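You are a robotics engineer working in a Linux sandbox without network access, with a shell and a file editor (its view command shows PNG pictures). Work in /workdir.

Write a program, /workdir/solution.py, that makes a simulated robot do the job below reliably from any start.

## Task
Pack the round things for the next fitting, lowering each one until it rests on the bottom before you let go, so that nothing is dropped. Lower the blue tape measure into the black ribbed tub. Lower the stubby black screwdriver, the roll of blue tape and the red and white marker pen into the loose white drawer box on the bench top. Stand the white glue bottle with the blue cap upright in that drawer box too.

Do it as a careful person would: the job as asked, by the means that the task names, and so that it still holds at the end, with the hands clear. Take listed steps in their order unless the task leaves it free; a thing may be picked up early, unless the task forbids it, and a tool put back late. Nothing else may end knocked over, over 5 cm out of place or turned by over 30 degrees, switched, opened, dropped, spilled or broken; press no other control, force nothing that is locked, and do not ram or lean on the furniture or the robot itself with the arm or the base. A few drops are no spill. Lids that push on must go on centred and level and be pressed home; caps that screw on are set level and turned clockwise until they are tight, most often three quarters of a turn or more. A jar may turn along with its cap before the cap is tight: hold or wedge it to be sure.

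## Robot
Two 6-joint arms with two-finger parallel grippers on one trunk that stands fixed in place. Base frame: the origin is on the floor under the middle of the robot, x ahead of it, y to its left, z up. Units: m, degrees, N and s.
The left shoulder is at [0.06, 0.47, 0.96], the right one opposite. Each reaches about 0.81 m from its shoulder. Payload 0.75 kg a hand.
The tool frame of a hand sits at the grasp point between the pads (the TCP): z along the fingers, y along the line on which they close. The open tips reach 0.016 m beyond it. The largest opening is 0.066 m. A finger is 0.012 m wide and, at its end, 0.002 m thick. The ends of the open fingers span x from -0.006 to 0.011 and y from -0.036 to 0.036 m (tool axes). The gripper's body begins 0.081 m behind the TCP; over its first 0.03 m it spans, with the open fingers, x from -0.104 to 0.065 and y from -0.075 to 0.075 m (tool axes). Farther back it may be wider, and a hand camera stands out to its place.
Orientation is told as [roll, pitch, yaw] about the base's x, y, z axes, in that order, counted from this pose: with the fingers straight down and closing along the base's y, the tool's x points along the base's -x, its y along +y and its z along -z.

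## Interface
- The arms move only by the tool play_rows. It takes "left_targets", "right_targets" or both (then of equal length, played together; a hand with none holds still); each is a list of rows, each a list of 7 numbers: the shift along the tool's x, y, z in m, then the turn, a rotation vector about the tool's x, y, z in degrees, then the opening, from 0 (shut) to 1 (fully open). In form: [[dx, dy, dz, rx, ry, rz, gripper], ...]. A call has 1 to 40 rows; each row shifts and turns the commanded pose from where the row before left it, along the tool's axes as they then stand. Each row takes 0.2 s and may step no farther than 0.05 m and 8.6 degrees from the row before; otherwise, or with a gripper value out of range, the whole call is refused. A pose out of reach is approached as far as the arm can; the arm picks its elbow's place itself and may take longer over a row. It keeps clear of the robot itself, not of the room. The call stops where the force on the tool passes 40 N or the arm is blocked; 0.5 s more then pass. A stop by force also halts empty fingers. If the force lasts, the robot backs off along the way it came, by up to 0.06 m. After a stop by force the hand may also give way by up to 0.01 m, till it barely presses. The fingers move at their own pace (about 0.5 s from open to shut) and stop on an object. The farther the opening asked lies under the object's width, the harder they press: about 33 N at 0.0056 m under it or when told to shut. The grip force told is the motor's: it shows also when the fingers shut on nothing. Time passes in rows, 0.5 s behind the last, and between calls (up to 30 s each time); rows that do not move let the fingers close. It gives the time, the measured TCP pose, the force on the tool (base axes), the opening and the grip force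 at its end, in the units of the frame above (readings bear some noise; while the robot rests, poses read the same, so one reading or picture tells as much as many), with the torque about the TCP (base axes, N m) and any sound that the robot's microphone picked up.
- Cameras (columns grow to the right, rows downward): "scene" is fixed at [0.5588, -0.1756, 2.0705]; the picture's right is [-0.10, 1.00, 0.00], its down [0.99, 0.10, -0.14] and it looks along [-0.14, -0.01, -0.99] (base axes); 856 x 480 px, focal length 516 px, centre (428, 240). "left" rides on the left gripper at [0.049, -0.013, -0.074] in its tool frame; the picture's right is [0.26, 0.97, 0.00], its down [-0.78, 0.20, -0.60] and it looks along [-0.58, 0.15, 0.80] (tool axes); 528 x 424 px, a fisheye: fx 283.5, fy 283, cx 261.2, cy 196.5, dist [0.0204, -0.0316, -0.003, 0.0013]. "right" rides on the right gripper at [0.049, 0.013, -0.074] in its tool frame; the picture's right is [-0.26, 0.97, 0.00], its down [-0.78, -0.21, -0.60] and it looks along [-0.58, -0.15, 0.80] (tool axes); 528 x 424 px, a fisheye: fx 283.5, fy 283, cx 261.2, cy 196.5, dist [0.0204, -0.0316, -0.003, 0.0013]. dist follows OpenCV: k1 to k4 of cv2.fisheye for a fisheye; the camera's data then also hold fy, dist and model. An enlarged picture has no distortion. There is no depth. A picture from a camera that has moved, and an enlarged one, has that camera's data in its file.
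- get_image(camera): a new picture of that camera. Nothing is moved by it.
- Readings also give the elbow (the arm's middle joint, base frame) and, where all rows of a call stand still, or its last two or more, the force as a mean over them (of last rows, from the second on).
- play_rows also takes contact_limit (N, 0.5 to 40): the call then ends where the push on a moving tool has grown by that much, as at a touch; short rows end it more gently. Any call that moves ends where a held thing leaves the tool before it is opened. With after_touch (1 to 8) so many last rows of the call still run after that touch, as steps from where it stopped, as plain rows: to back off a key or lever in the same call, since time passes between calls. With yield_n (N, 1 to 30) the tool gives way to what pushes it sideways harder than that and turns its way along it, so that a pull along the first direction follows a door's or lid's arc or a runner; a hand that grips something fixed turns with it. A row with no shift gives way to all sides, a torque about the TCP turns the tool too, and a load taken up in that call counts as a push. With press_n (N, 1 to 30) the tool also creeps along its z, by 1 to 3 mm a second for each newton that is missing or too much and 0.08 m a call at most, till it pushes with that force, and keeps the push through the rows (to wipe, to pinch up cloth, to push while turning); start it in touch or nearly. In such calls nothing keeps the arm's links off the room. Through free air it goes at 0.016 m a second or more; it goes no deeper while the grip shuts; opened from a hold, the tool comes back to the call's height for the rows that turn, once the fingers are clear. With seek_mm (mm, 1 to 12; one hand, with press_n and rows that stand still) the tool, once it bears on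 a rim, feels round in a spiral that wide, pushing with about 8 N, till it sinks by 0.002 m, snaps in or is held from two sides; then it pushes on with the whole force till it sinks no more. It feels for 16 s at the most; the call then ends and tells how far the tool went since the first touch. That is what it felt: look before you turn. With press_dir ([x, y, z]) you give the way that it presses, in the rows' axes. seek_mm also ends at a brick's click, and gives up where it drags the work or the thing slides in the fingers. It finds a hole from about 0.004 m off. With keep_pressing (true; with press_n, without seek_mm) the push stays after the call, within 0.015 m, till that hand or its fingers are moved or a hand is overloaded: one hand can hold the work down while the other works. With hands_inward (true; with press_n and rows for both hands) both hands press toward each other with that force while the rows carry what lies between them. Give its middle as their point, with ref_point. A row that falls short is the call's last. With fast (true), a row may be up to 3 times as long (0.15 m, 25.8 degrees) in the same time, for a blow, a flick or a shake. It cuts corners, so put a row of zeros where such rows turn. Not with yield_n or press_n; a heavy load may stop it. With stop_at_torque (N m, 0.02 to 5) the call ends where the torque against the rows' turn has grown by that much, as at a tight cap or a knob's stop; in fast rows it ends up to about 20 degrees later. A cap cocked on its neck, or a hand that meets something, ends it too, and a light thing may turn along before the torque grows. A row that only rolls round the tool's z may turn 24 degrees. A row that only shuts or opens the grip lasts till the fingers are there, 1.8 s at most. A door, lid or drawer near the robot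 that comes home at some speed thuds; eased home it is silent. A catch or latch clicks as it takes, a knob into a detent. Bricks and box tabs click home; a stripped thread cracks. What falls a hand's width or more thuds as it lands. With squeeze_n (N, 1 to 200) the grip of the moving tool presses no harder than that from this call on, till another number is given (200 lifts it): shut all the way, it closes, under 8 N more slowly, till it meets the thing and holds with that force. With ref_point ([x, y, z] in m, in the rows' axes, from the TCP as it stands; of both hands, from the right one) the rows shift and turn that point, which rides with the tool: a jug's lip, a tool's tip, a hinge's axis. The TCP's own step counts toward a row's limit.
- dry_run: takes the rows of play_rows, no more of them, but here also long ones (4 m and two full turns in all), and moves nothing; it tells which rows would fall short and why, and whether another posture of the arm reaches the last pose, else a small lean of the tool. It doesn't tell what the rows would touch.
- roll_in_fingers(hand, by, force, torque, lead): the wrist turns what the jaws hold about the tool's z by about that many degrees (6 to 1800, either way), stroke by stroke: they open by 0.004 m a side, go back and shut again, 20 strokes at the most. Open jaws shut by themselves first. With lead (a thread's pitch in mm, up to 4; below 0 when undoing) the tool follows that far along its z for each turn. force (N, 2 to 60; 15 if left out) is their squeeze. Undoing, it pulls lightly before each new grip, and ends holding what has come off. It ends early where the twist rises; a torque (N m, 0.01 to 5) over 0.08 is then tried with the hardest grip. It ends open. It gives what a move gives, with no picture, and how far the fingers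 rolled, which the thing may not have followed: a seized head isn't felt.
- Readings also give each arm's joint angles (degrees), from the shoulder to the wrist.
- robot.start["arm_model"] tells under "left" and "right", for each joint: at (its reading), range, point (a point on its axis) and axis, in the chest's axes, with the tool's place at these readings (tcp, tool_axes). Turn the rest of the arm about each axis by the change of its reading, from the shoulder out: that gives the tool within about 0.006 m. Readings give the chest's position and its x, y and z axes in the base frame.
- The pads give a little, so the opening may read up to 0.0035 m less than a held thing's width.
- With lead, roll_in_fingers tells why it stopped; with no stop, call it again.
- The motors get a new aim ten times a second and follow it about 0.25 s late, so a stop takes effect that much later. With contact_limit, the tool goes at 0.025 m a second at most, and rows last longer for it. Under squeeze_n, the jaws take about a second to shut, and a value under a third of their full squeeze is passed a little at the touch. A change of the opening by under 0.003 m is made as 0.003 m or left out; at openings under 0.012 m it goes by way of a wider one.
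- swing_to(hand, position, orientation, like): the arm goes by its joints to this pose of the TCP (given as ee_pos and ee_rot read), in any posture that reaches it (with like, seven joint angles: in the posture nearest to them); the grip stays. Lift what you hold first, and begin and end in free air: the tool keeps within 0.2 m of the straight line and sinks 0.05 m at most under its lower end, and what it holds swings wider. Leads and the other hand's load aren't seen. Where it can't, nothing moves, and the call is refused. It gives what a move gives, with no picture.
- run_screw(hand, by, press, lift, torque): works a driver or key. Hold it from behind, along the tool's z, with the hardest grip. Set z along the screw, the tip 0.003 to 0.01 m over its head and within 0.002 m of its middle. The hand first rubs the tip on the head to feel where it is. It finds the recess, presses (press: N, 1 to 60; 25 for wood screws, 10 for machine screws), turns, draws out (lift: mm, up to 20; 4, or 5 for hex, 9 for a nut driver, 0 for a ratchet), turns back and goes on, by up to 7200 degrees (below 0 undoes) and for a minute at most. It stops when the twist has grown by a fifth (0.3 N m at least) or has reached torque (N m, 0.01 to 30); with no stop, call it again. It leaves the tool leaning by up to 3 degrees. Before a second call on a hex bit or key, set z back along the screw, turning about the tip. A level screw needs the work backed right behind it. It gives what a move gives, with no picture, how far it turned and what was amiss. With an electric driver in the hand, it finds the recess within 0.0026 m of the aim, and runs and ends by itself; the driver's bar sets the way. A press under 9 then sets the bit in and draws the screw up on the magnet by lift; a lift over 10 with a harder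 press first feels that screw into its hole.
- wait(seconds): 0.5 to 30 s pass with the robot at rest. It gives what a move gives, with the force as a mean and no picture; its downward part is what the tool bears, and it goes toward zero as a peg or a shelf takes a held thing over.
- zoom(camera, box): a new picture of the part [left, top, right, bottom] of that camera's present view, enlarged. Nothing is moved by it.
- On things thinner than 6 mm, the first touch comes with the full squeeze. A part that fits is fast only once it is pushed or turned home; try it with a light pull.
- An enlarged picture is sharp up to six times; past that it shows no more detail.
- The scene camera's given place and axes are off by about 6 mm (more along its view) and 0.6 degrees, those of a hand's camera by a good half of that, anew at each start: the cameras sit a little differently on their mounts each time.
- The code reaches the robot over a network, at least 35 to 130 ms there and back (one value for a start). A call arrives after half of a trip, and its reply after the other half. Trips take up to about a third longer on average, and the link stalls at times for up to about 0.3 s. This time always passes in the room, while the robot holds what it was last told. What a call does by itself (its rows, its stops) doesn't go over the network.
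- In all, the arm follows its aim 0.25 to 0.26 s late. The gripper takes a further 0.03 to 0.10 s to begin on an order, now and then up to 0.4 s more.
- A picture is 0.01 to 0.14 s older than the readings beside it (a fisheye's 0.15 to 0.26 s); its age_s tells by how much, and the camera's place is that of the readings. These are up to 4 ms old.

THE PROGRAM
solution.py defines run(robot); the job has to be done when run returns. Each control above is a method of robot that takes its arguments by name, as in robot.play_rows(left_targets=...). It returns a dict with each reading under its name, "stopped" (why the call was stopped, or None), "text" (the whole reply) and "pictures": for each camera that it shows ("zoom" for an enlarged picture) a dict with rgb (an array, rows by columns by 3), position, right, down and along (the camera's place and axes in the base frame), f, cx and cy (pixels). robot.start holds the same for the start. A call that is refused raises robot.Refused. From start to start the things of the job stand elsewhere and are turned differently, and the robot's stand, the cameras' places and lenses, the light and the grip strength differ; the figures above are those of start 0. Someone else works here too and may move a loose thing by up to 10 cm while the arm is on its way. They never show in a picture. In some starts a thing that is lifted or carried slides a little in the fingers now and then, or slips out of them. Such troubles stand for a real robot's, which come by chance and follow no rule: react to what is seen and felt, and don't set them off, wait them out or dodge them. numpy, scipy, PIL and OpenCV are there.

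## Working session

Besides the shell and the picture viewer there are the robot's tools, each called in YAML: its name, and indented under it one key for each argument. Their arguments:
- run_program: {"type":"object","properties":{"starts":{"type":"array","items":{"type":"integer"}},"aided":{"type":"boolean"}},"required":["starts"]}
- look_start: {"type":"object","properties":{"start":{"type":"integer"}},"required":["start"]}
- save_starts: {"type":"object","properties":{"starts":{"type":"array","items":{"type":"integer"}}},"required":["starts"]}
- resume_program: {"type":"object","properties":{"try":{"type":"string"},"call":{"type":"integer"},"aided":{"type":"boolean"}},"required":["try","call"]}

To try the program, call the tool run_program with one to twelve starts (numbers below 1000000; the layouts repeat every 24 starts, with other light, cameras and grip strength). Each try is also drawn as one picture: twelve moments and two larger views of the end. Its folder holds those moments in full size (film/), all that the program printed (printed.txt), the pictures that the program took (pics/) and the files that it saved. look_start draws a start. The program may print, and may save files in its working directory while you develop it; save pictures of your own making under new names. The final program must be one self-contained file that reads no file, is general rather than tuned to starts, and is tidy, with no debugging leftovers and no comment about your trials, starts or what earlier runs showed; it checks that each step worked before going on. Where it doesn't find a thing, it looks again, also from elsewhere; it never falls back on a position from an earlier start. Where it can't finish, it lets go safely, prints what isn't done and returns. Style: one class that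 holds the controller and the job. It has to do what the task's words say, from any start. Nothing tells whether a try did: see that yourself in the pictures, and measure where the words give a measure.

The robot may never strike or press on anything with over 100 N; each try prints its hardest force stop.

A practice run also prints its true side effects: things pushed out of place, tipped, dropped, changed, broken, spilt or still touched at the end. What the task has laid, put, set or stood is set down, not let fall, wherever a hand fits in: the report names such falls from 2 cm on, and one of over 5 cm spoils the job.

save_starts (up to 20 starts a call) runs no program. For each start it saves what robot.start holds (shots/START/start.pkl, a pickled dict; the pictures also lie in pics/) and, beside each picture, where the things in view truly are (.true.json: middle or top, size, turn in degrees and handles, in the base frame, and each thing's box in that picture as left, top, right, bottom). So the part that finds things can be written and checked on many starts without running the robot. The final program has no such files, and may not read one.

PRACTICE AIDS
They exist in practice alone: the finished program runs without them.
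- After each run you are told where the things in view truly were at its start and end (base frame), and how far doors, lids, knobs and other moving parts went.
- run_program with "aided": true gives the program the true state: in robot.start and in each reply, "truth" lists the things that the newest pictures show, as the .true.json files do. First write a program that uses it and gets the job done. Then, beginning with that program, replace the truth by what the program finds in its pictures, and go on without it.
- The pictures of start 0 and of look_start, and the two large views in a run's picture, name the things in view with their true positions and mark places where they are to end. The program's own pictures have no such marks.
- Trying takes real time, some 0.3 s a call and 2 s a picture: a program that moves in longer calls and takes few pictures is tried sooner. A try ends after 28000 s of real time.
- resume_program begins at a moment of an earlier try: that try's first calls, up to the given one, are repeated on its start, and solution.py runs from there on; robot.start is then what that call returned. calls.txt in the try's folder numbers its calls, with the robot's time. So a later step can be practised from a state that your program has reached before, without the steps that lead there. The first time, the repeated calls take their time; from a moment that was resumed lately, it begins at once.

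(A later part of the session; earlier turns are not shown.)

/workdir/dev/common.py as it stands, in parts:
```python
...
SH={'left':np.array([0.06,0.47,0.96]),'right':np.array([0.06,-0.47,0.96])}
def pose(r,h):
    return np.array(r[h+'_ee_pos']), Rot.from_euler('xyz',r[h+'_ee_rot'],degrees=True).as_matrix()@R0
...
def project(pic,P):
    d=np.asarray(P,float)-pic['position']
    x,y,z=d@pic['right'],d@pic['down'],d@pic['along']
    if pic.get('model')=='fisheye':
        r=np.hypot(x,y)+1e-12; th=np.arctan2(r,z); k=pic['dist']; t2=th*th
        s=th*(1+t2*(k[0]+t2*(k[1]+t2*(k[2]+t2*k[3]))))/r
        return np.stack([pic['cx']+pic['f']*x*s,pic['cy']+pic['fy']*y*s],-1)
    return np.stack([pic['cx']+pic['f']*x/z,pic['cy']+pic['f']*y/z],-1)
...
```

run_program:
  starts: [8]

```text
start 8: the program ran to its end; ended at 66 s after 45 calls; force stops 2, the hardest at 52 N; side effects: none; picture: runs/005_start8/film.png
truly, at the start (base frame, m): tape measure middle [0.417, -0.321, 0.853], turned 64.0 degrees; ribbed tub middle [0.33, -0.15, 0.855], turned -90.0 degrees; stubby screwdriver middle [0.306, -0.282, 0.836], turned 118.0 degrees; drawer box middle [0.6, 0.05, 0.87], turned -90.0 degrees; masking tape middle [0.331, 0.296, 0.832], turned -171.0 degrees; marker pen middle [0.294, 0.083, 0.829], turned 136.0 degrees; glue bottle middle [0.46, 0.405, 0.902], turned 5.0 degrees; glue bottle cap middle [0.46, 0.405, 0.976], turned 5.0 degrees
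truly, at the end (base frame, m): tape measure middle [0.417, -0.321, 0.853], turned 64.0 degrees; ribbed tub middle [0.33, -0.15, 0.855], turned -90.0 degrees; stubby screwdriver middle [0.306, -0.282, 0.836], turned 118.0 degrees; drawer box middle [0.6, 0.05, 0.87], turned -90.0 degrees; masking tape middle [0.331, 0.296, 0.832], turned -171.0 degrees; marker pen middle [0.294, 0.083, 0.829], turned 136.0 degrees; glue bottle middle [0.46, 0.405, 0.902], turned 5.0 degrees; glue bottle cap middle [0.46, 0.405, 0.976], turned 5.0 degrees; drill trigger middle [0.979, -0.178, 0.97], slid to -0.0 (shut 0.0, open 0.008); direction switch middle [1.004, -0.177, 0.986], slid to 0.0 (shut 0.0, open 0.008); cordless drill middle [1.002, -0.18, 0.958], turned 175.0 degrees; drill battery middle [1.0, -0.18, 0.843], turned 175.0 degrees
truly, parts that move: drill chuck turns from 0 (shut) to 360 (open) degrees: 0 at the start, 0 to 0 on the way, 0 at the end; drill battery release button turns from 0 (shut) to 12 (open) degrees: -0 at the start, -0 to -0 on the way, -0 at the end; drill trigger slides from 0 (shut) to 8 (open) mm: -0 at the start, -0 to -0 on the way, -0 at the end; direction switch slides from 0 (shut) to 8 (open) mm: 0 at the start, 0 to 0 on the way, 0 at the end
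-10.43] [10.2, 123.2, 47.8] None
step 0.839 39.8 [0.3763, -0.5495, 0.8438] [0.4, 1.1, 0.0] [-2.25, 1.21, -10.57] [9.6, 122.9, 48.8] None
step 0.844 40.9 [0.3763, -0.5496, 0.849] [0.4, 1.1, 0.0] [-2.17, 1.41, -10.37] [8.9, 122.5, 49.8] None
step 0.849 42.1 [0.3763, -0.5495, 0.8535] [0.4, 1.1, -0.1] [-2.44, -0.15, -10.58] [8.3, 122.2, 50.7] None
step 0.854 43.2 [0.3766, -0.5497, 0.8591] [0.3, 1.1, -0.1] [-2.43, 0.18, -10.74] [7.6, 121.9, 51.7] None
r 0.5 49.0 [0.4589, -0.1715, 0.9559] [-0.9, 0.2, 36.9] [-18.14, -13.76, -6.04] [29.9, 66.8, 83.6] None
r 0.53 50.1 [0.4834, -0.1523, 0.9549] [-0.9, 0.3, 36.9] [-20.28, -15.57, -5.84] [37.7, 53.5, 89.2] None
r 0.55 51.3 [0.4991, -0.1396, 0.9549] [-0.9, 0.3, 36.9] [-23.87, -19.02, -7.36] [44.1, 42.0, 94.3] None
r 0.56 52.4 [0.5072, -0.1333, 0.9552] [-0.9, 0.3, 36.8] [-26.85, -20.65, -8.41] [48.4, 33.9, 98.1] None
r 0.57 53.7 [0.5159, -0.1266, 0.9539] [-0.9, 0.4, 36.8] [-17.48, -13.41, -4.17] [55.8, 19.9, 104.8] None
r 0.575 54.9 [0.5173, -0.1252, 0.955] [-0.9, 0.2, 36.7] [-9.15, -7.37, -0.93] [58.9, 13.4, 107.9] None
r 0.56 56.0 [0.506, -0.1342, 0.9352] [-1.0, 2.1, 36.9] [28.35, 21.37, 4.09] [49.5, 35.7, 96.9] None
r 0.5 57.4 [0.4574, -0.1711, 0.9409] [-1.0, 1.8, 37.0] [20.15, 14.93, 2.57] [31.4, 67.1, 83.3] None
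lean z 0.98 59.4 [0.5931, -0.0681, 0.975] [-1.2, -28.0, 37.5] [9.6, 7.6, 1.1] [57.5, 16.9, 77.7] None
STOP stopped in row 4 (right hand): the force on the tool passed its limit at 40 N (the readings are from after the stop); the commanded pose is now the measured one
lean z 0.9299999999999999 60.8 [0.5913, -0.0695, 0.9121] [-1.2, -26.8, 37.7] [31.31, 22.57, 1.77] [53.0, 37.6, 62.7] stopped in row 4 (right hand): the force on the tool passed its limit at 40 N (the readings are from after the stop); the commanded pose is now the measured one
lean z 0.8999999999999999 62.0 [0.591, -0.0697, 0.8881] [-1.2, -27.2, 37.8] [10.9, 8.14, 4.41] [52.9, 42.4, 57.6] None
lean z 0.88 63.3 [0.5905, -0.0701, 0.8719] [-1.2, -27.6, 37.8] [7.29, 5.73, 5.65] [53.0, 45.5, 54.0] None
lean z 0.9099999999999999 64.5 [0.59, -0.071, 0.8888] [-1.3, -26.4, 37.8] [-18.59, -13.9, -4.49] [53.0, 41.8, 58.8] None
lean z 0.96 65.8 [0.5921, -0.0687, 0.9489] [-1.3, -27.3, 37.6] [-27.16, -21.26, -6.02] [53.7, 29.2, 69.8] None
right hand would fall short: row 1 (row 1: the arm is stretched; short by 0.094 m and 0.0 degrees; no clear posture reaches the last pose from here) dict_keys(['stopped', 'text', 'right hand would fall short', 'pictures'])
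```

```bash
cd /workdir; head -32 runs/005_start8/printed.txt | cut -c1-330
```

```text
a 7.7 [0.3809, -0.55, 0.9919] [1.2, 1.3, -0.1] [15.61, -3.57, 3.77] [-2.8, 106.5, 77.9] None
a 9.5 [0.3807, -0.5486, 0.8716] [0.8, -0.4, -0.3] [2.8, -1.36, 6.22] [5.9, 121.1, 52.8] None
touch 12.2 [0.3822, -0.5479, 0.8364] [0.9, -0.5, -0.2] [-0.8, 0.9, 2.2] [10.6, 123.2, 45.9] stopped in row 11 (right hand): the force on the tool changed by as much as was asked; the commanded pose now lies on the row's line, as far along as the tool got
   TEXT ["right joints allow a turn about the tool's z of: [190.0, -160.0]", "stopped in row 11 (right hand): the force on the tool changed by as much as was asked; the commanded pose now lies on the row's line, as far along as the tool got"]
wait 13.3 [0.3822, -0.5479, 0.8365] [0.9, -0.5, -0.3] [-0.74, 1.14, 1.89] [10.6, 123.2, 45.9] None
up50 14.7 [0.3778, -0.5467, 0.878] [1.5, 0.8, -0.1] [-1.38, 1.01, -9.59] [5.4, 120.4, 55.4] None
swing 15.7 [0.3757, -0.5496, 0.9356] [0.8, 2.2, 0.0] [-1.6, -0.3, -9.6] [0.2, 114.3, 67.8] None
   TEXT []
a 17.2 [0.3806, -0.5501, 0.8702] [0.2, 0.2, 0.0] [3.57, -1.14, 6.64] [6.4, 120.9, 53.0] None
touch 20.0 [0.3799, -0.5503, 0.8363] [0.3, 0.0, 0.0] [-0.6, 0.5, 2.3] [10.6, 123.3, 46.3] stopped in row 11 (right hand): the force on the tool changed by as much as was asked; the commanded pose now lies on the row's line, as far along as the tool got
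   TEXT ["right joints allow a turn about the tool's z of: [190.0, -160.0]", "stopped in row 11 (right hand): the force on the tool changed by as much as was asked; the commanded pose now lies on the row's line, as far along as the tool got"]
wait 21.0 [0.3799, -0.5502, 0.8364] [0.3, 0.0, -0.1] [-0.31, 0.8, 2.42] [10.6, 123.3, 46.3] None
up50 22.4 [0.3764, -0.5494, 0.8776] [0.6, 1.6, 0.0] [-2.22, -0.45, -9.83] [5.6, 120.2, 55.9] None
swing 23.4 [0.3759, -0.549, 0.9353] [0.8, 2.4, 0.0] [-1.2, -0.3, -10.2] [0.4, 114.2, 68.0] None
   TEXT []
a 24.9 [0.3804, -0.5497, 0.8696] [0.2, 0.3, 0.0] [3.1, -1.32, 6.6] [6.4, 120.9, 53.1] None
step 0.850 26.1 [0.3795, -0.5496, 0.85] [0.2, 0.4, 0.0] [3.12, -0.95, 6.86] [8.9, 122.3, 49.3] None
step 0.846 27.2 [0.3802, -0.5498, 0.8458] [0.2, 0.4, 0.0] [2.28, -0.21, 6.57] [9.6, 122.4, 48.6] None
step 0.842 28.4 [0.3801, -0.5498, 0.8415] [0.2, 0.3, 0.0] [3.5, -1.34, 6.94] [10.1, 122.6, 47.8] None
step 0.838 29.6 [0.3803, -0.5499, 0.838] [0.2, 0.4, 0.0] [3.72, -1.19, 6.64] [10.6, 122.8, 47.1] None
step 0.834 30.7 [0.3807, -0.55, 0.836] [0.1, 0.2, 0.0] [1.97, -0.94, 14.18] [10.9, 122.9, 46.5] None
step 0.830 31.9 [0.3808, -0.5503, 0.8358] [0.0, 0.0, 0.0] [1.75, -0.13, 25.13] [10.8, 123.1, 46.2] None
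step 0.826 33.0 [0.3809, -0.5505, 0.8355] [-0.1, -0.2, 0.0] [-1.33, 0.69, 36.21] [10.8, 123.2, 45.9] None
STOP stopped in row 3 (right hand): the force on the tool passed its limit at 52 N (the readings are from after the stop); the commanded pose is now the measured one
step 0.822 34.0 [0.3805, -0.55, 0.8361] [0.1, -0.2, -0.2] [-4.09, 0.3, 41.33] [10.6, 123.3, 45.9] stopped in row 3 (right hand): the force on the tool passed its limit at 52 N (the readings are from after the stop); the commanded pose is now the measured one
step 0.818 35.1 [0.3805, -0.5501, 0.8361] [0.1, -0.3, -0.2] [-3.6, 2.05, 10.96] [10.6, 123.3, 45.9] None
step 0.824 36.3 [0.3804, -0.5499, 0.8362] [0.2, -0.2, -0.2] [-3.83, 2.38, 1.43] [10.6, 123.3, 46.0] None
step 0.829 37.5 [0.3779, -0.5497, 0.8365] [0.2, 0.6, 0.0] [-3.26, 0.84, -6.86] [10.6, 123.2, 46.9] None
step 0.834 38.6 [0.376, -0.5494, 0.839] [0.3, 1.0, 0.0] [-2.18, 0.3, -10.43] [10.2, 123.2, 47.8] None
step 0.839 39.8 [0.3763, -0.5495, 0.8438] [0.4, 1.1, 0.0] [-2.25, 1.21, -10.57] [9.6, 122.9, 48.8] None
step 0.844 40.9 [0.3763, -0.5496, 0.849] [0.4, 1.1, 0.0] [-2.17, 1.41, -10.37] [8.9, 122.5, 49.8] None
step 0.849 42.1 [0.3763, -0.5495, 0.8535] [0.4, 1.1, -0.1] [-2.44, -0.15, -10.58] [8.3, 122.2, 50.7] None
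```

```bash
cd /workdir/dev; cat > plat.py <<'EOF'
from common import *
outs=[]
for i in (1,2,9,10,12,3):
    sc=pickle.load(open(f'/workdir/shots/{i}/start.pkl','rb'))['pictures']['scene']
    X,Y=np.meshgrid(np.arange(0.05,0.30,0.001),np.arange(-0.68,-0.18,0.001),indexing='ij')
    uv=(project(sc,np.stack([X,Y,0*X+0.88],-1))-0.5).astype(np.float32)
    im=cv2.remap(sc['rgb'],uv[...,0],uv[...,1],cv2.INTER_CUBIC); im=(255*np.clip(im/130.,0,1)**0.7).astype(np.uint8)
    for x in (0.14,0.16,0.18,0.2):
        cv2.line(im,(0,int((x-.05)*1000+.5)),(500,int((x-.05)*1000+.5)),(255,0,0),1) if x in(0.14,0.2) else cv2.line(im,(200,int((x-.05)*1000+.5)),(260,int((x-.05)*1000+.5)),(255,255,0),1)
    cv2.putText(im,str(i)+str(np.round(sc['position'],2)),(0,15),0,0.5,(255,0,0),1)
    outs.append(im)
cv2.imwrite('/workdir/viz/p.png',np.vstack([np.hstack(outs[:3]),np.hstack(outs[3:])])[...,::-1])
EOF
python3 plat.py
```

```text
(no output)
```

View /workdir/viz/p.png

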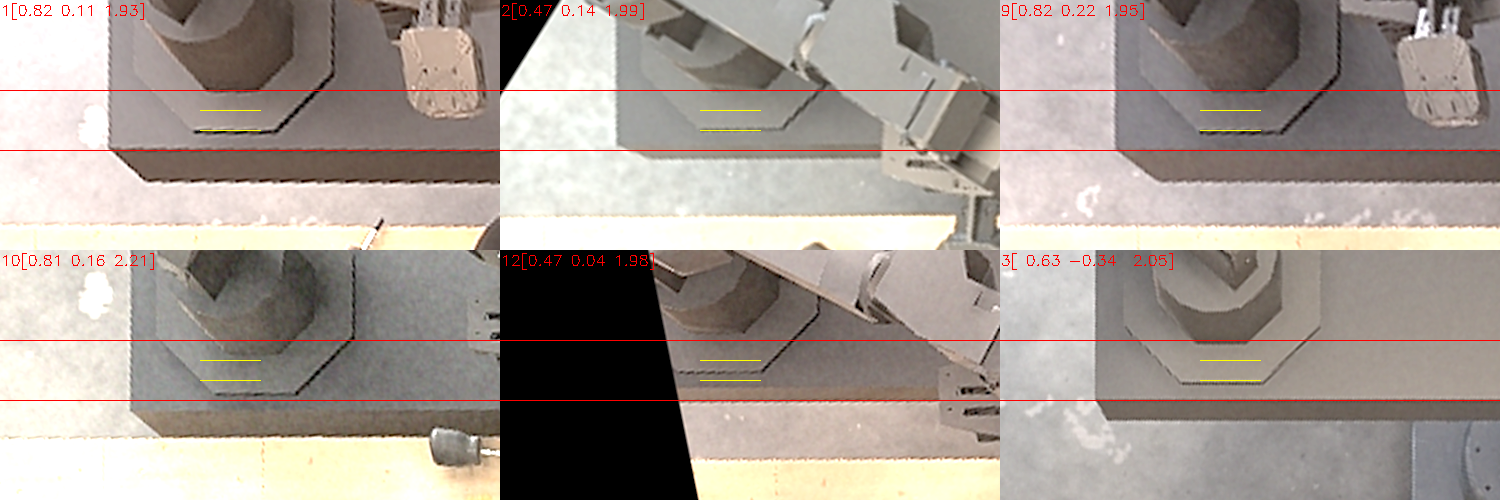

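```bash
cd /workdir/dev; cat > col.py <<'EOF'
from common import *
import json
np.set_printoptions(linewidth=200,suppress=True)
rows=[]
for i in range(40):
    sc=pickle.load(open(f'/workdir/shots/{i}/start.pkl','rb'))['pictures']['scene']
    T={t['name']:t for t in json.load(open(f'/workdir/shots/{i}/pics/000_scene.true.json'))['things']}
    im=sc['rgb'].astype(np.float32); r,g,b=im[...,0]+1,im[...,1],im[...,2]
    w=np.median(im[(r>90)&(b/r<0.68)&(g/r>0.6)&(g/r<0.9)],0)
    n=im*(np.array([190,140,95])/w)
    bx=T['drawer box']; a=np.radians(bx['yaw']); u=np.array([np.cos(a),np.sin(a),0]); v=np.array([-u[1],u[0],0]); c=np.array([*bx['centre'][:2],0.92])
    prof=[]
    for s in (1,-1):
      s_=np.arange(0.12,0.21,0.002)
      P=c+s*s_[:,None,None]*v+np.linspace(-0.1,0.1,40)[None,:,None]*u
      uv=(project(sc,P)-.5).astype(np.float32); q=cv2.remap(n,uv[...,0],uv[...,1],1).mean(1)
      if (s*v)[0]<0: near=q
    print(i,w.astype(int),(near[:,2]/near[:,0]*100).astype(int)[8:36],int(near[0,1]))
EOF
python3 col.py | head -24
```

```text
0 [166 126  92] [72 72 72 72 72 72 72 72 74 75 71 65 60 59 58 58 60 60 54 51 51 51 51 51 51 51 51 50] 192
1 [201 144 101] [75 75 75 75 76 76 76 76 76 76 75 74 69 65 63 60 59 60 60 60 53 50 50 50 50 50 50 50] 173
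2 [178 143 101] [76 75 75 75 75 75 74 74 73 72 68 64 63 62 62 63 61 54 51 51 51 51 51 51 51 51 51 50] 214
3 [194 149 104] [75 74 72 72 76 77 77 76 74 69 65 62 61 60 61 62 58 52 52 52 52 52 51 51 51 50 50 50] 199
4 [186 143 102] [74 74 74 74 74 74 74 73 71 73 76 76 76 75 75 72 66 62 59 59 57 60 60 51 49 50 49 48] 201
5 [173 132  92] [75 74 73 72 75 77 76 76 74 69 64 61 61 60 60 62 60 53 52 52 52 52 51 51 51 51 50 50] 188
6 [179 131  90] [73 77 77 76 74 70 65 63 61 59 60 60 59 58 52 51 51 51 51 51 51 51 51 51 51 51 51 50] 183
7 [172 131  92] [74 73 73 75 76 76 75 74 70 66 62 61 60 60 61 59 54 51 51 51 51 51 50 50 50 50 50 50] 201
8 [192 138  98] [74 74 74 74 74 72 69 73 77 75 70 65 60 60 58 57 60 61 52 50 51 51 51 51 51 51 50 50] 201
9 [160 121  93] [76 77 76 76 76 76 76 76 76 76 74 69 64 61 58 58 59 58 57 51 50 50 50 50 50 50 49 49] 179
10 [162 131  96] [77 76 77 77 76 75 71 65 60 60 59 58 60 58 48 48 49 49 49 49 49 49 49 48 48 48 48 49] 118
11 [191 145 105] [73 73 72 75 76 76 76 76 77 77 77 77 76 74 70 64 60 60 58 58 61 58 50 50 49 49 50 50] 182
12 [154 111  80] [77 77 77 77 77 77 77 77 77 77 76 75 71 65 65 63 59 60 61 62 67 68 58 52 52 52 52 52] 228
13 [191 139  99] [75 75 75 72 71 71 71 74 76 75 75 73 70 67 65 63 61 62 62 61 57 52 52 52 52 52 52 52] 221
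14 [192 145 103] [74 74 74 75 74 73 73 73 74 77 79 79 79 79 79 77 74 70 67 64 64 64 63 62 57 54 54 54] 200
15 [185 144 110] [73 72 72 74 75 74 71 67 63 61 60 59 60 61 57 52 51 51 51 51 51 51 50 50 50 50 50 50] 191
16 [174 123  85] [78 78 78 78 78 78 78 77 74 68 65 62 59 61 60 61 57 51 51 52 52 51 51 51 50 50 50 50] 165
17 [181 132  92] [74 74 73 74 74 72 70 68 75 78 77 76 75 71 66 62 60 59 60 60 61 54 50 51 51 51 52 52] 203
18 [222 165 115] [74 73 74 74 72 71 71 78 79 77 78 77 76 72 69 69 69 67 70 68 58 52 52 52 52 51 51 51] 198
19 [194 144 100] [76 76 76 76 75 73 72 72 71 74 74 70 66 65 65 64 66 63 56 51 51 51 52 52 52 52 52 52] 215
20 [180 129  91] [70 68 64 63 66 72 71 70 70 70 71 71 71 71 71 71 70 69 64 61 59 56 55 56 56 55 48 46] 205
21 [173 127  91] [73 73 73 73 73 73 72 72 72 70 76 77 72 66 62 60 59 58 60 61 55 49 50 50 50 50 50 50] 205
22 [176 132  95] [75 74 74 74 74 75 74 73 71 74 76 76 75 75 76 75 73 67 62 59 57 59 59 60 54 48 49 49] 208
23 [187 139  99] [62 62 62 62 60 58 61 65 64 63 61 56 52 50 49 48 50 51 46 40 41 41 41 41 41 40 40 40] 195
```

```bash
cd /workdir/dev; cat > tips.py <<'EOF'
from common import *
from scipy.optimize import least_squares
np.set_printoptions(linewidth=200,suppress=True,precision=1)
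def tips(ims,view):
    g=np.max([cv2.GaussianBlur(i,(0,0),0.8).max(2) for i in ims],0); out=[]
    for s in(-1,1):
        c=project(view,np.array([0.0085,s*0.033,0.016])); d=project(view,np.array([0.0095,s*0.032,0.017]))-c; d/=np.linalg.norm(d)
        x0,y0=(c-40).astype(int); w=g[y0:y0+100,x0:x0+80]
        m=(w<0.5*(np.percentile(w,5)+np.percentile(w,70))).astype(np.uint8)
        n,l,st,_=cv2.connectedComponentsWithStats(m); k=1+np.argmax(st[1:,4]); P=np.argwhere(l==k)[:,::-1]+[x0+.5,y0+.5]
        out.append(P[np.argsort(P@d)[-3:]].mean(0))
    return np.array(out)
def toolview(st,h):
    p,R=pose(st,h); pic=st['pictures'][h]
    return {**pic,'position':R.T@(pic['position']-p),**{k:R.T@pic[k] for k in('right','down','along')}}
def solve(v,t):
    P=np.array([[0.0085,-0.033,0.016],[0.0085,0.033,0.016]])
    o=least_squares(lambda x:(project(v,P-x/1e3)-t).ravel(),np.zeros(3)); return o.x,abs(o.fun).max()
for h in SH:
    X=[]
    for i in range(40):
        st=pickle.load(open(f'/workdir/shots/{i}/start.pkl','rb')); v=toolview(st,h)
        x,e=solve(v,tips([v['rgb']],v))
        if e<3 and abs(x).max()<14: X.append(x)
    X=np.array(X); print(h,len(X),'mean',X.mean(0),'median',np.median(X,0),'sd',X.std(0))
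    for run in ['004_start0','004_start9','004_start10']:
        log=pickle.load(open(f'/workdir/runs/{run}/log.pkl','rb')); v=toolview(log[0][1],h)
        print(run,solve(v,tips([e[2]['pictures'][h]['rgb'] for e in log if e[0]==h],v)))
EOF
python3 tips.py
```

```text
left 31 mean [0.4 0.5 1.1] median [ 0.3  0.6 -0.1] sd [3.8 1.9 4.6]
004_start0 (array([-8.6,  1.6,  6.6]), np.float64(0.5049014742797908))
004_start9 (array([ 1.6, -0.8,  2.5]), np.float64(0.999989741635261))
004_start10 (array([ 5.9, -1.6, -4.3]), np.float64(0.0699826472006464))
right 23 mean [-0.3 -0.1  0.8] median [ 0.3 -0.3  0.4] sd [2.3 1.8 3.4]
004_start0 (array([ 1.5,  2.2, -2.7]), np.float64(0.6342796613218127))
004_start9 (array([-1.8,  2.2, -2. ]), np.float64(0.34364862769757565))
004_start10 (array([ 3.2,  1.6, -0.2]), np.float64(0.01613749656416985))
```

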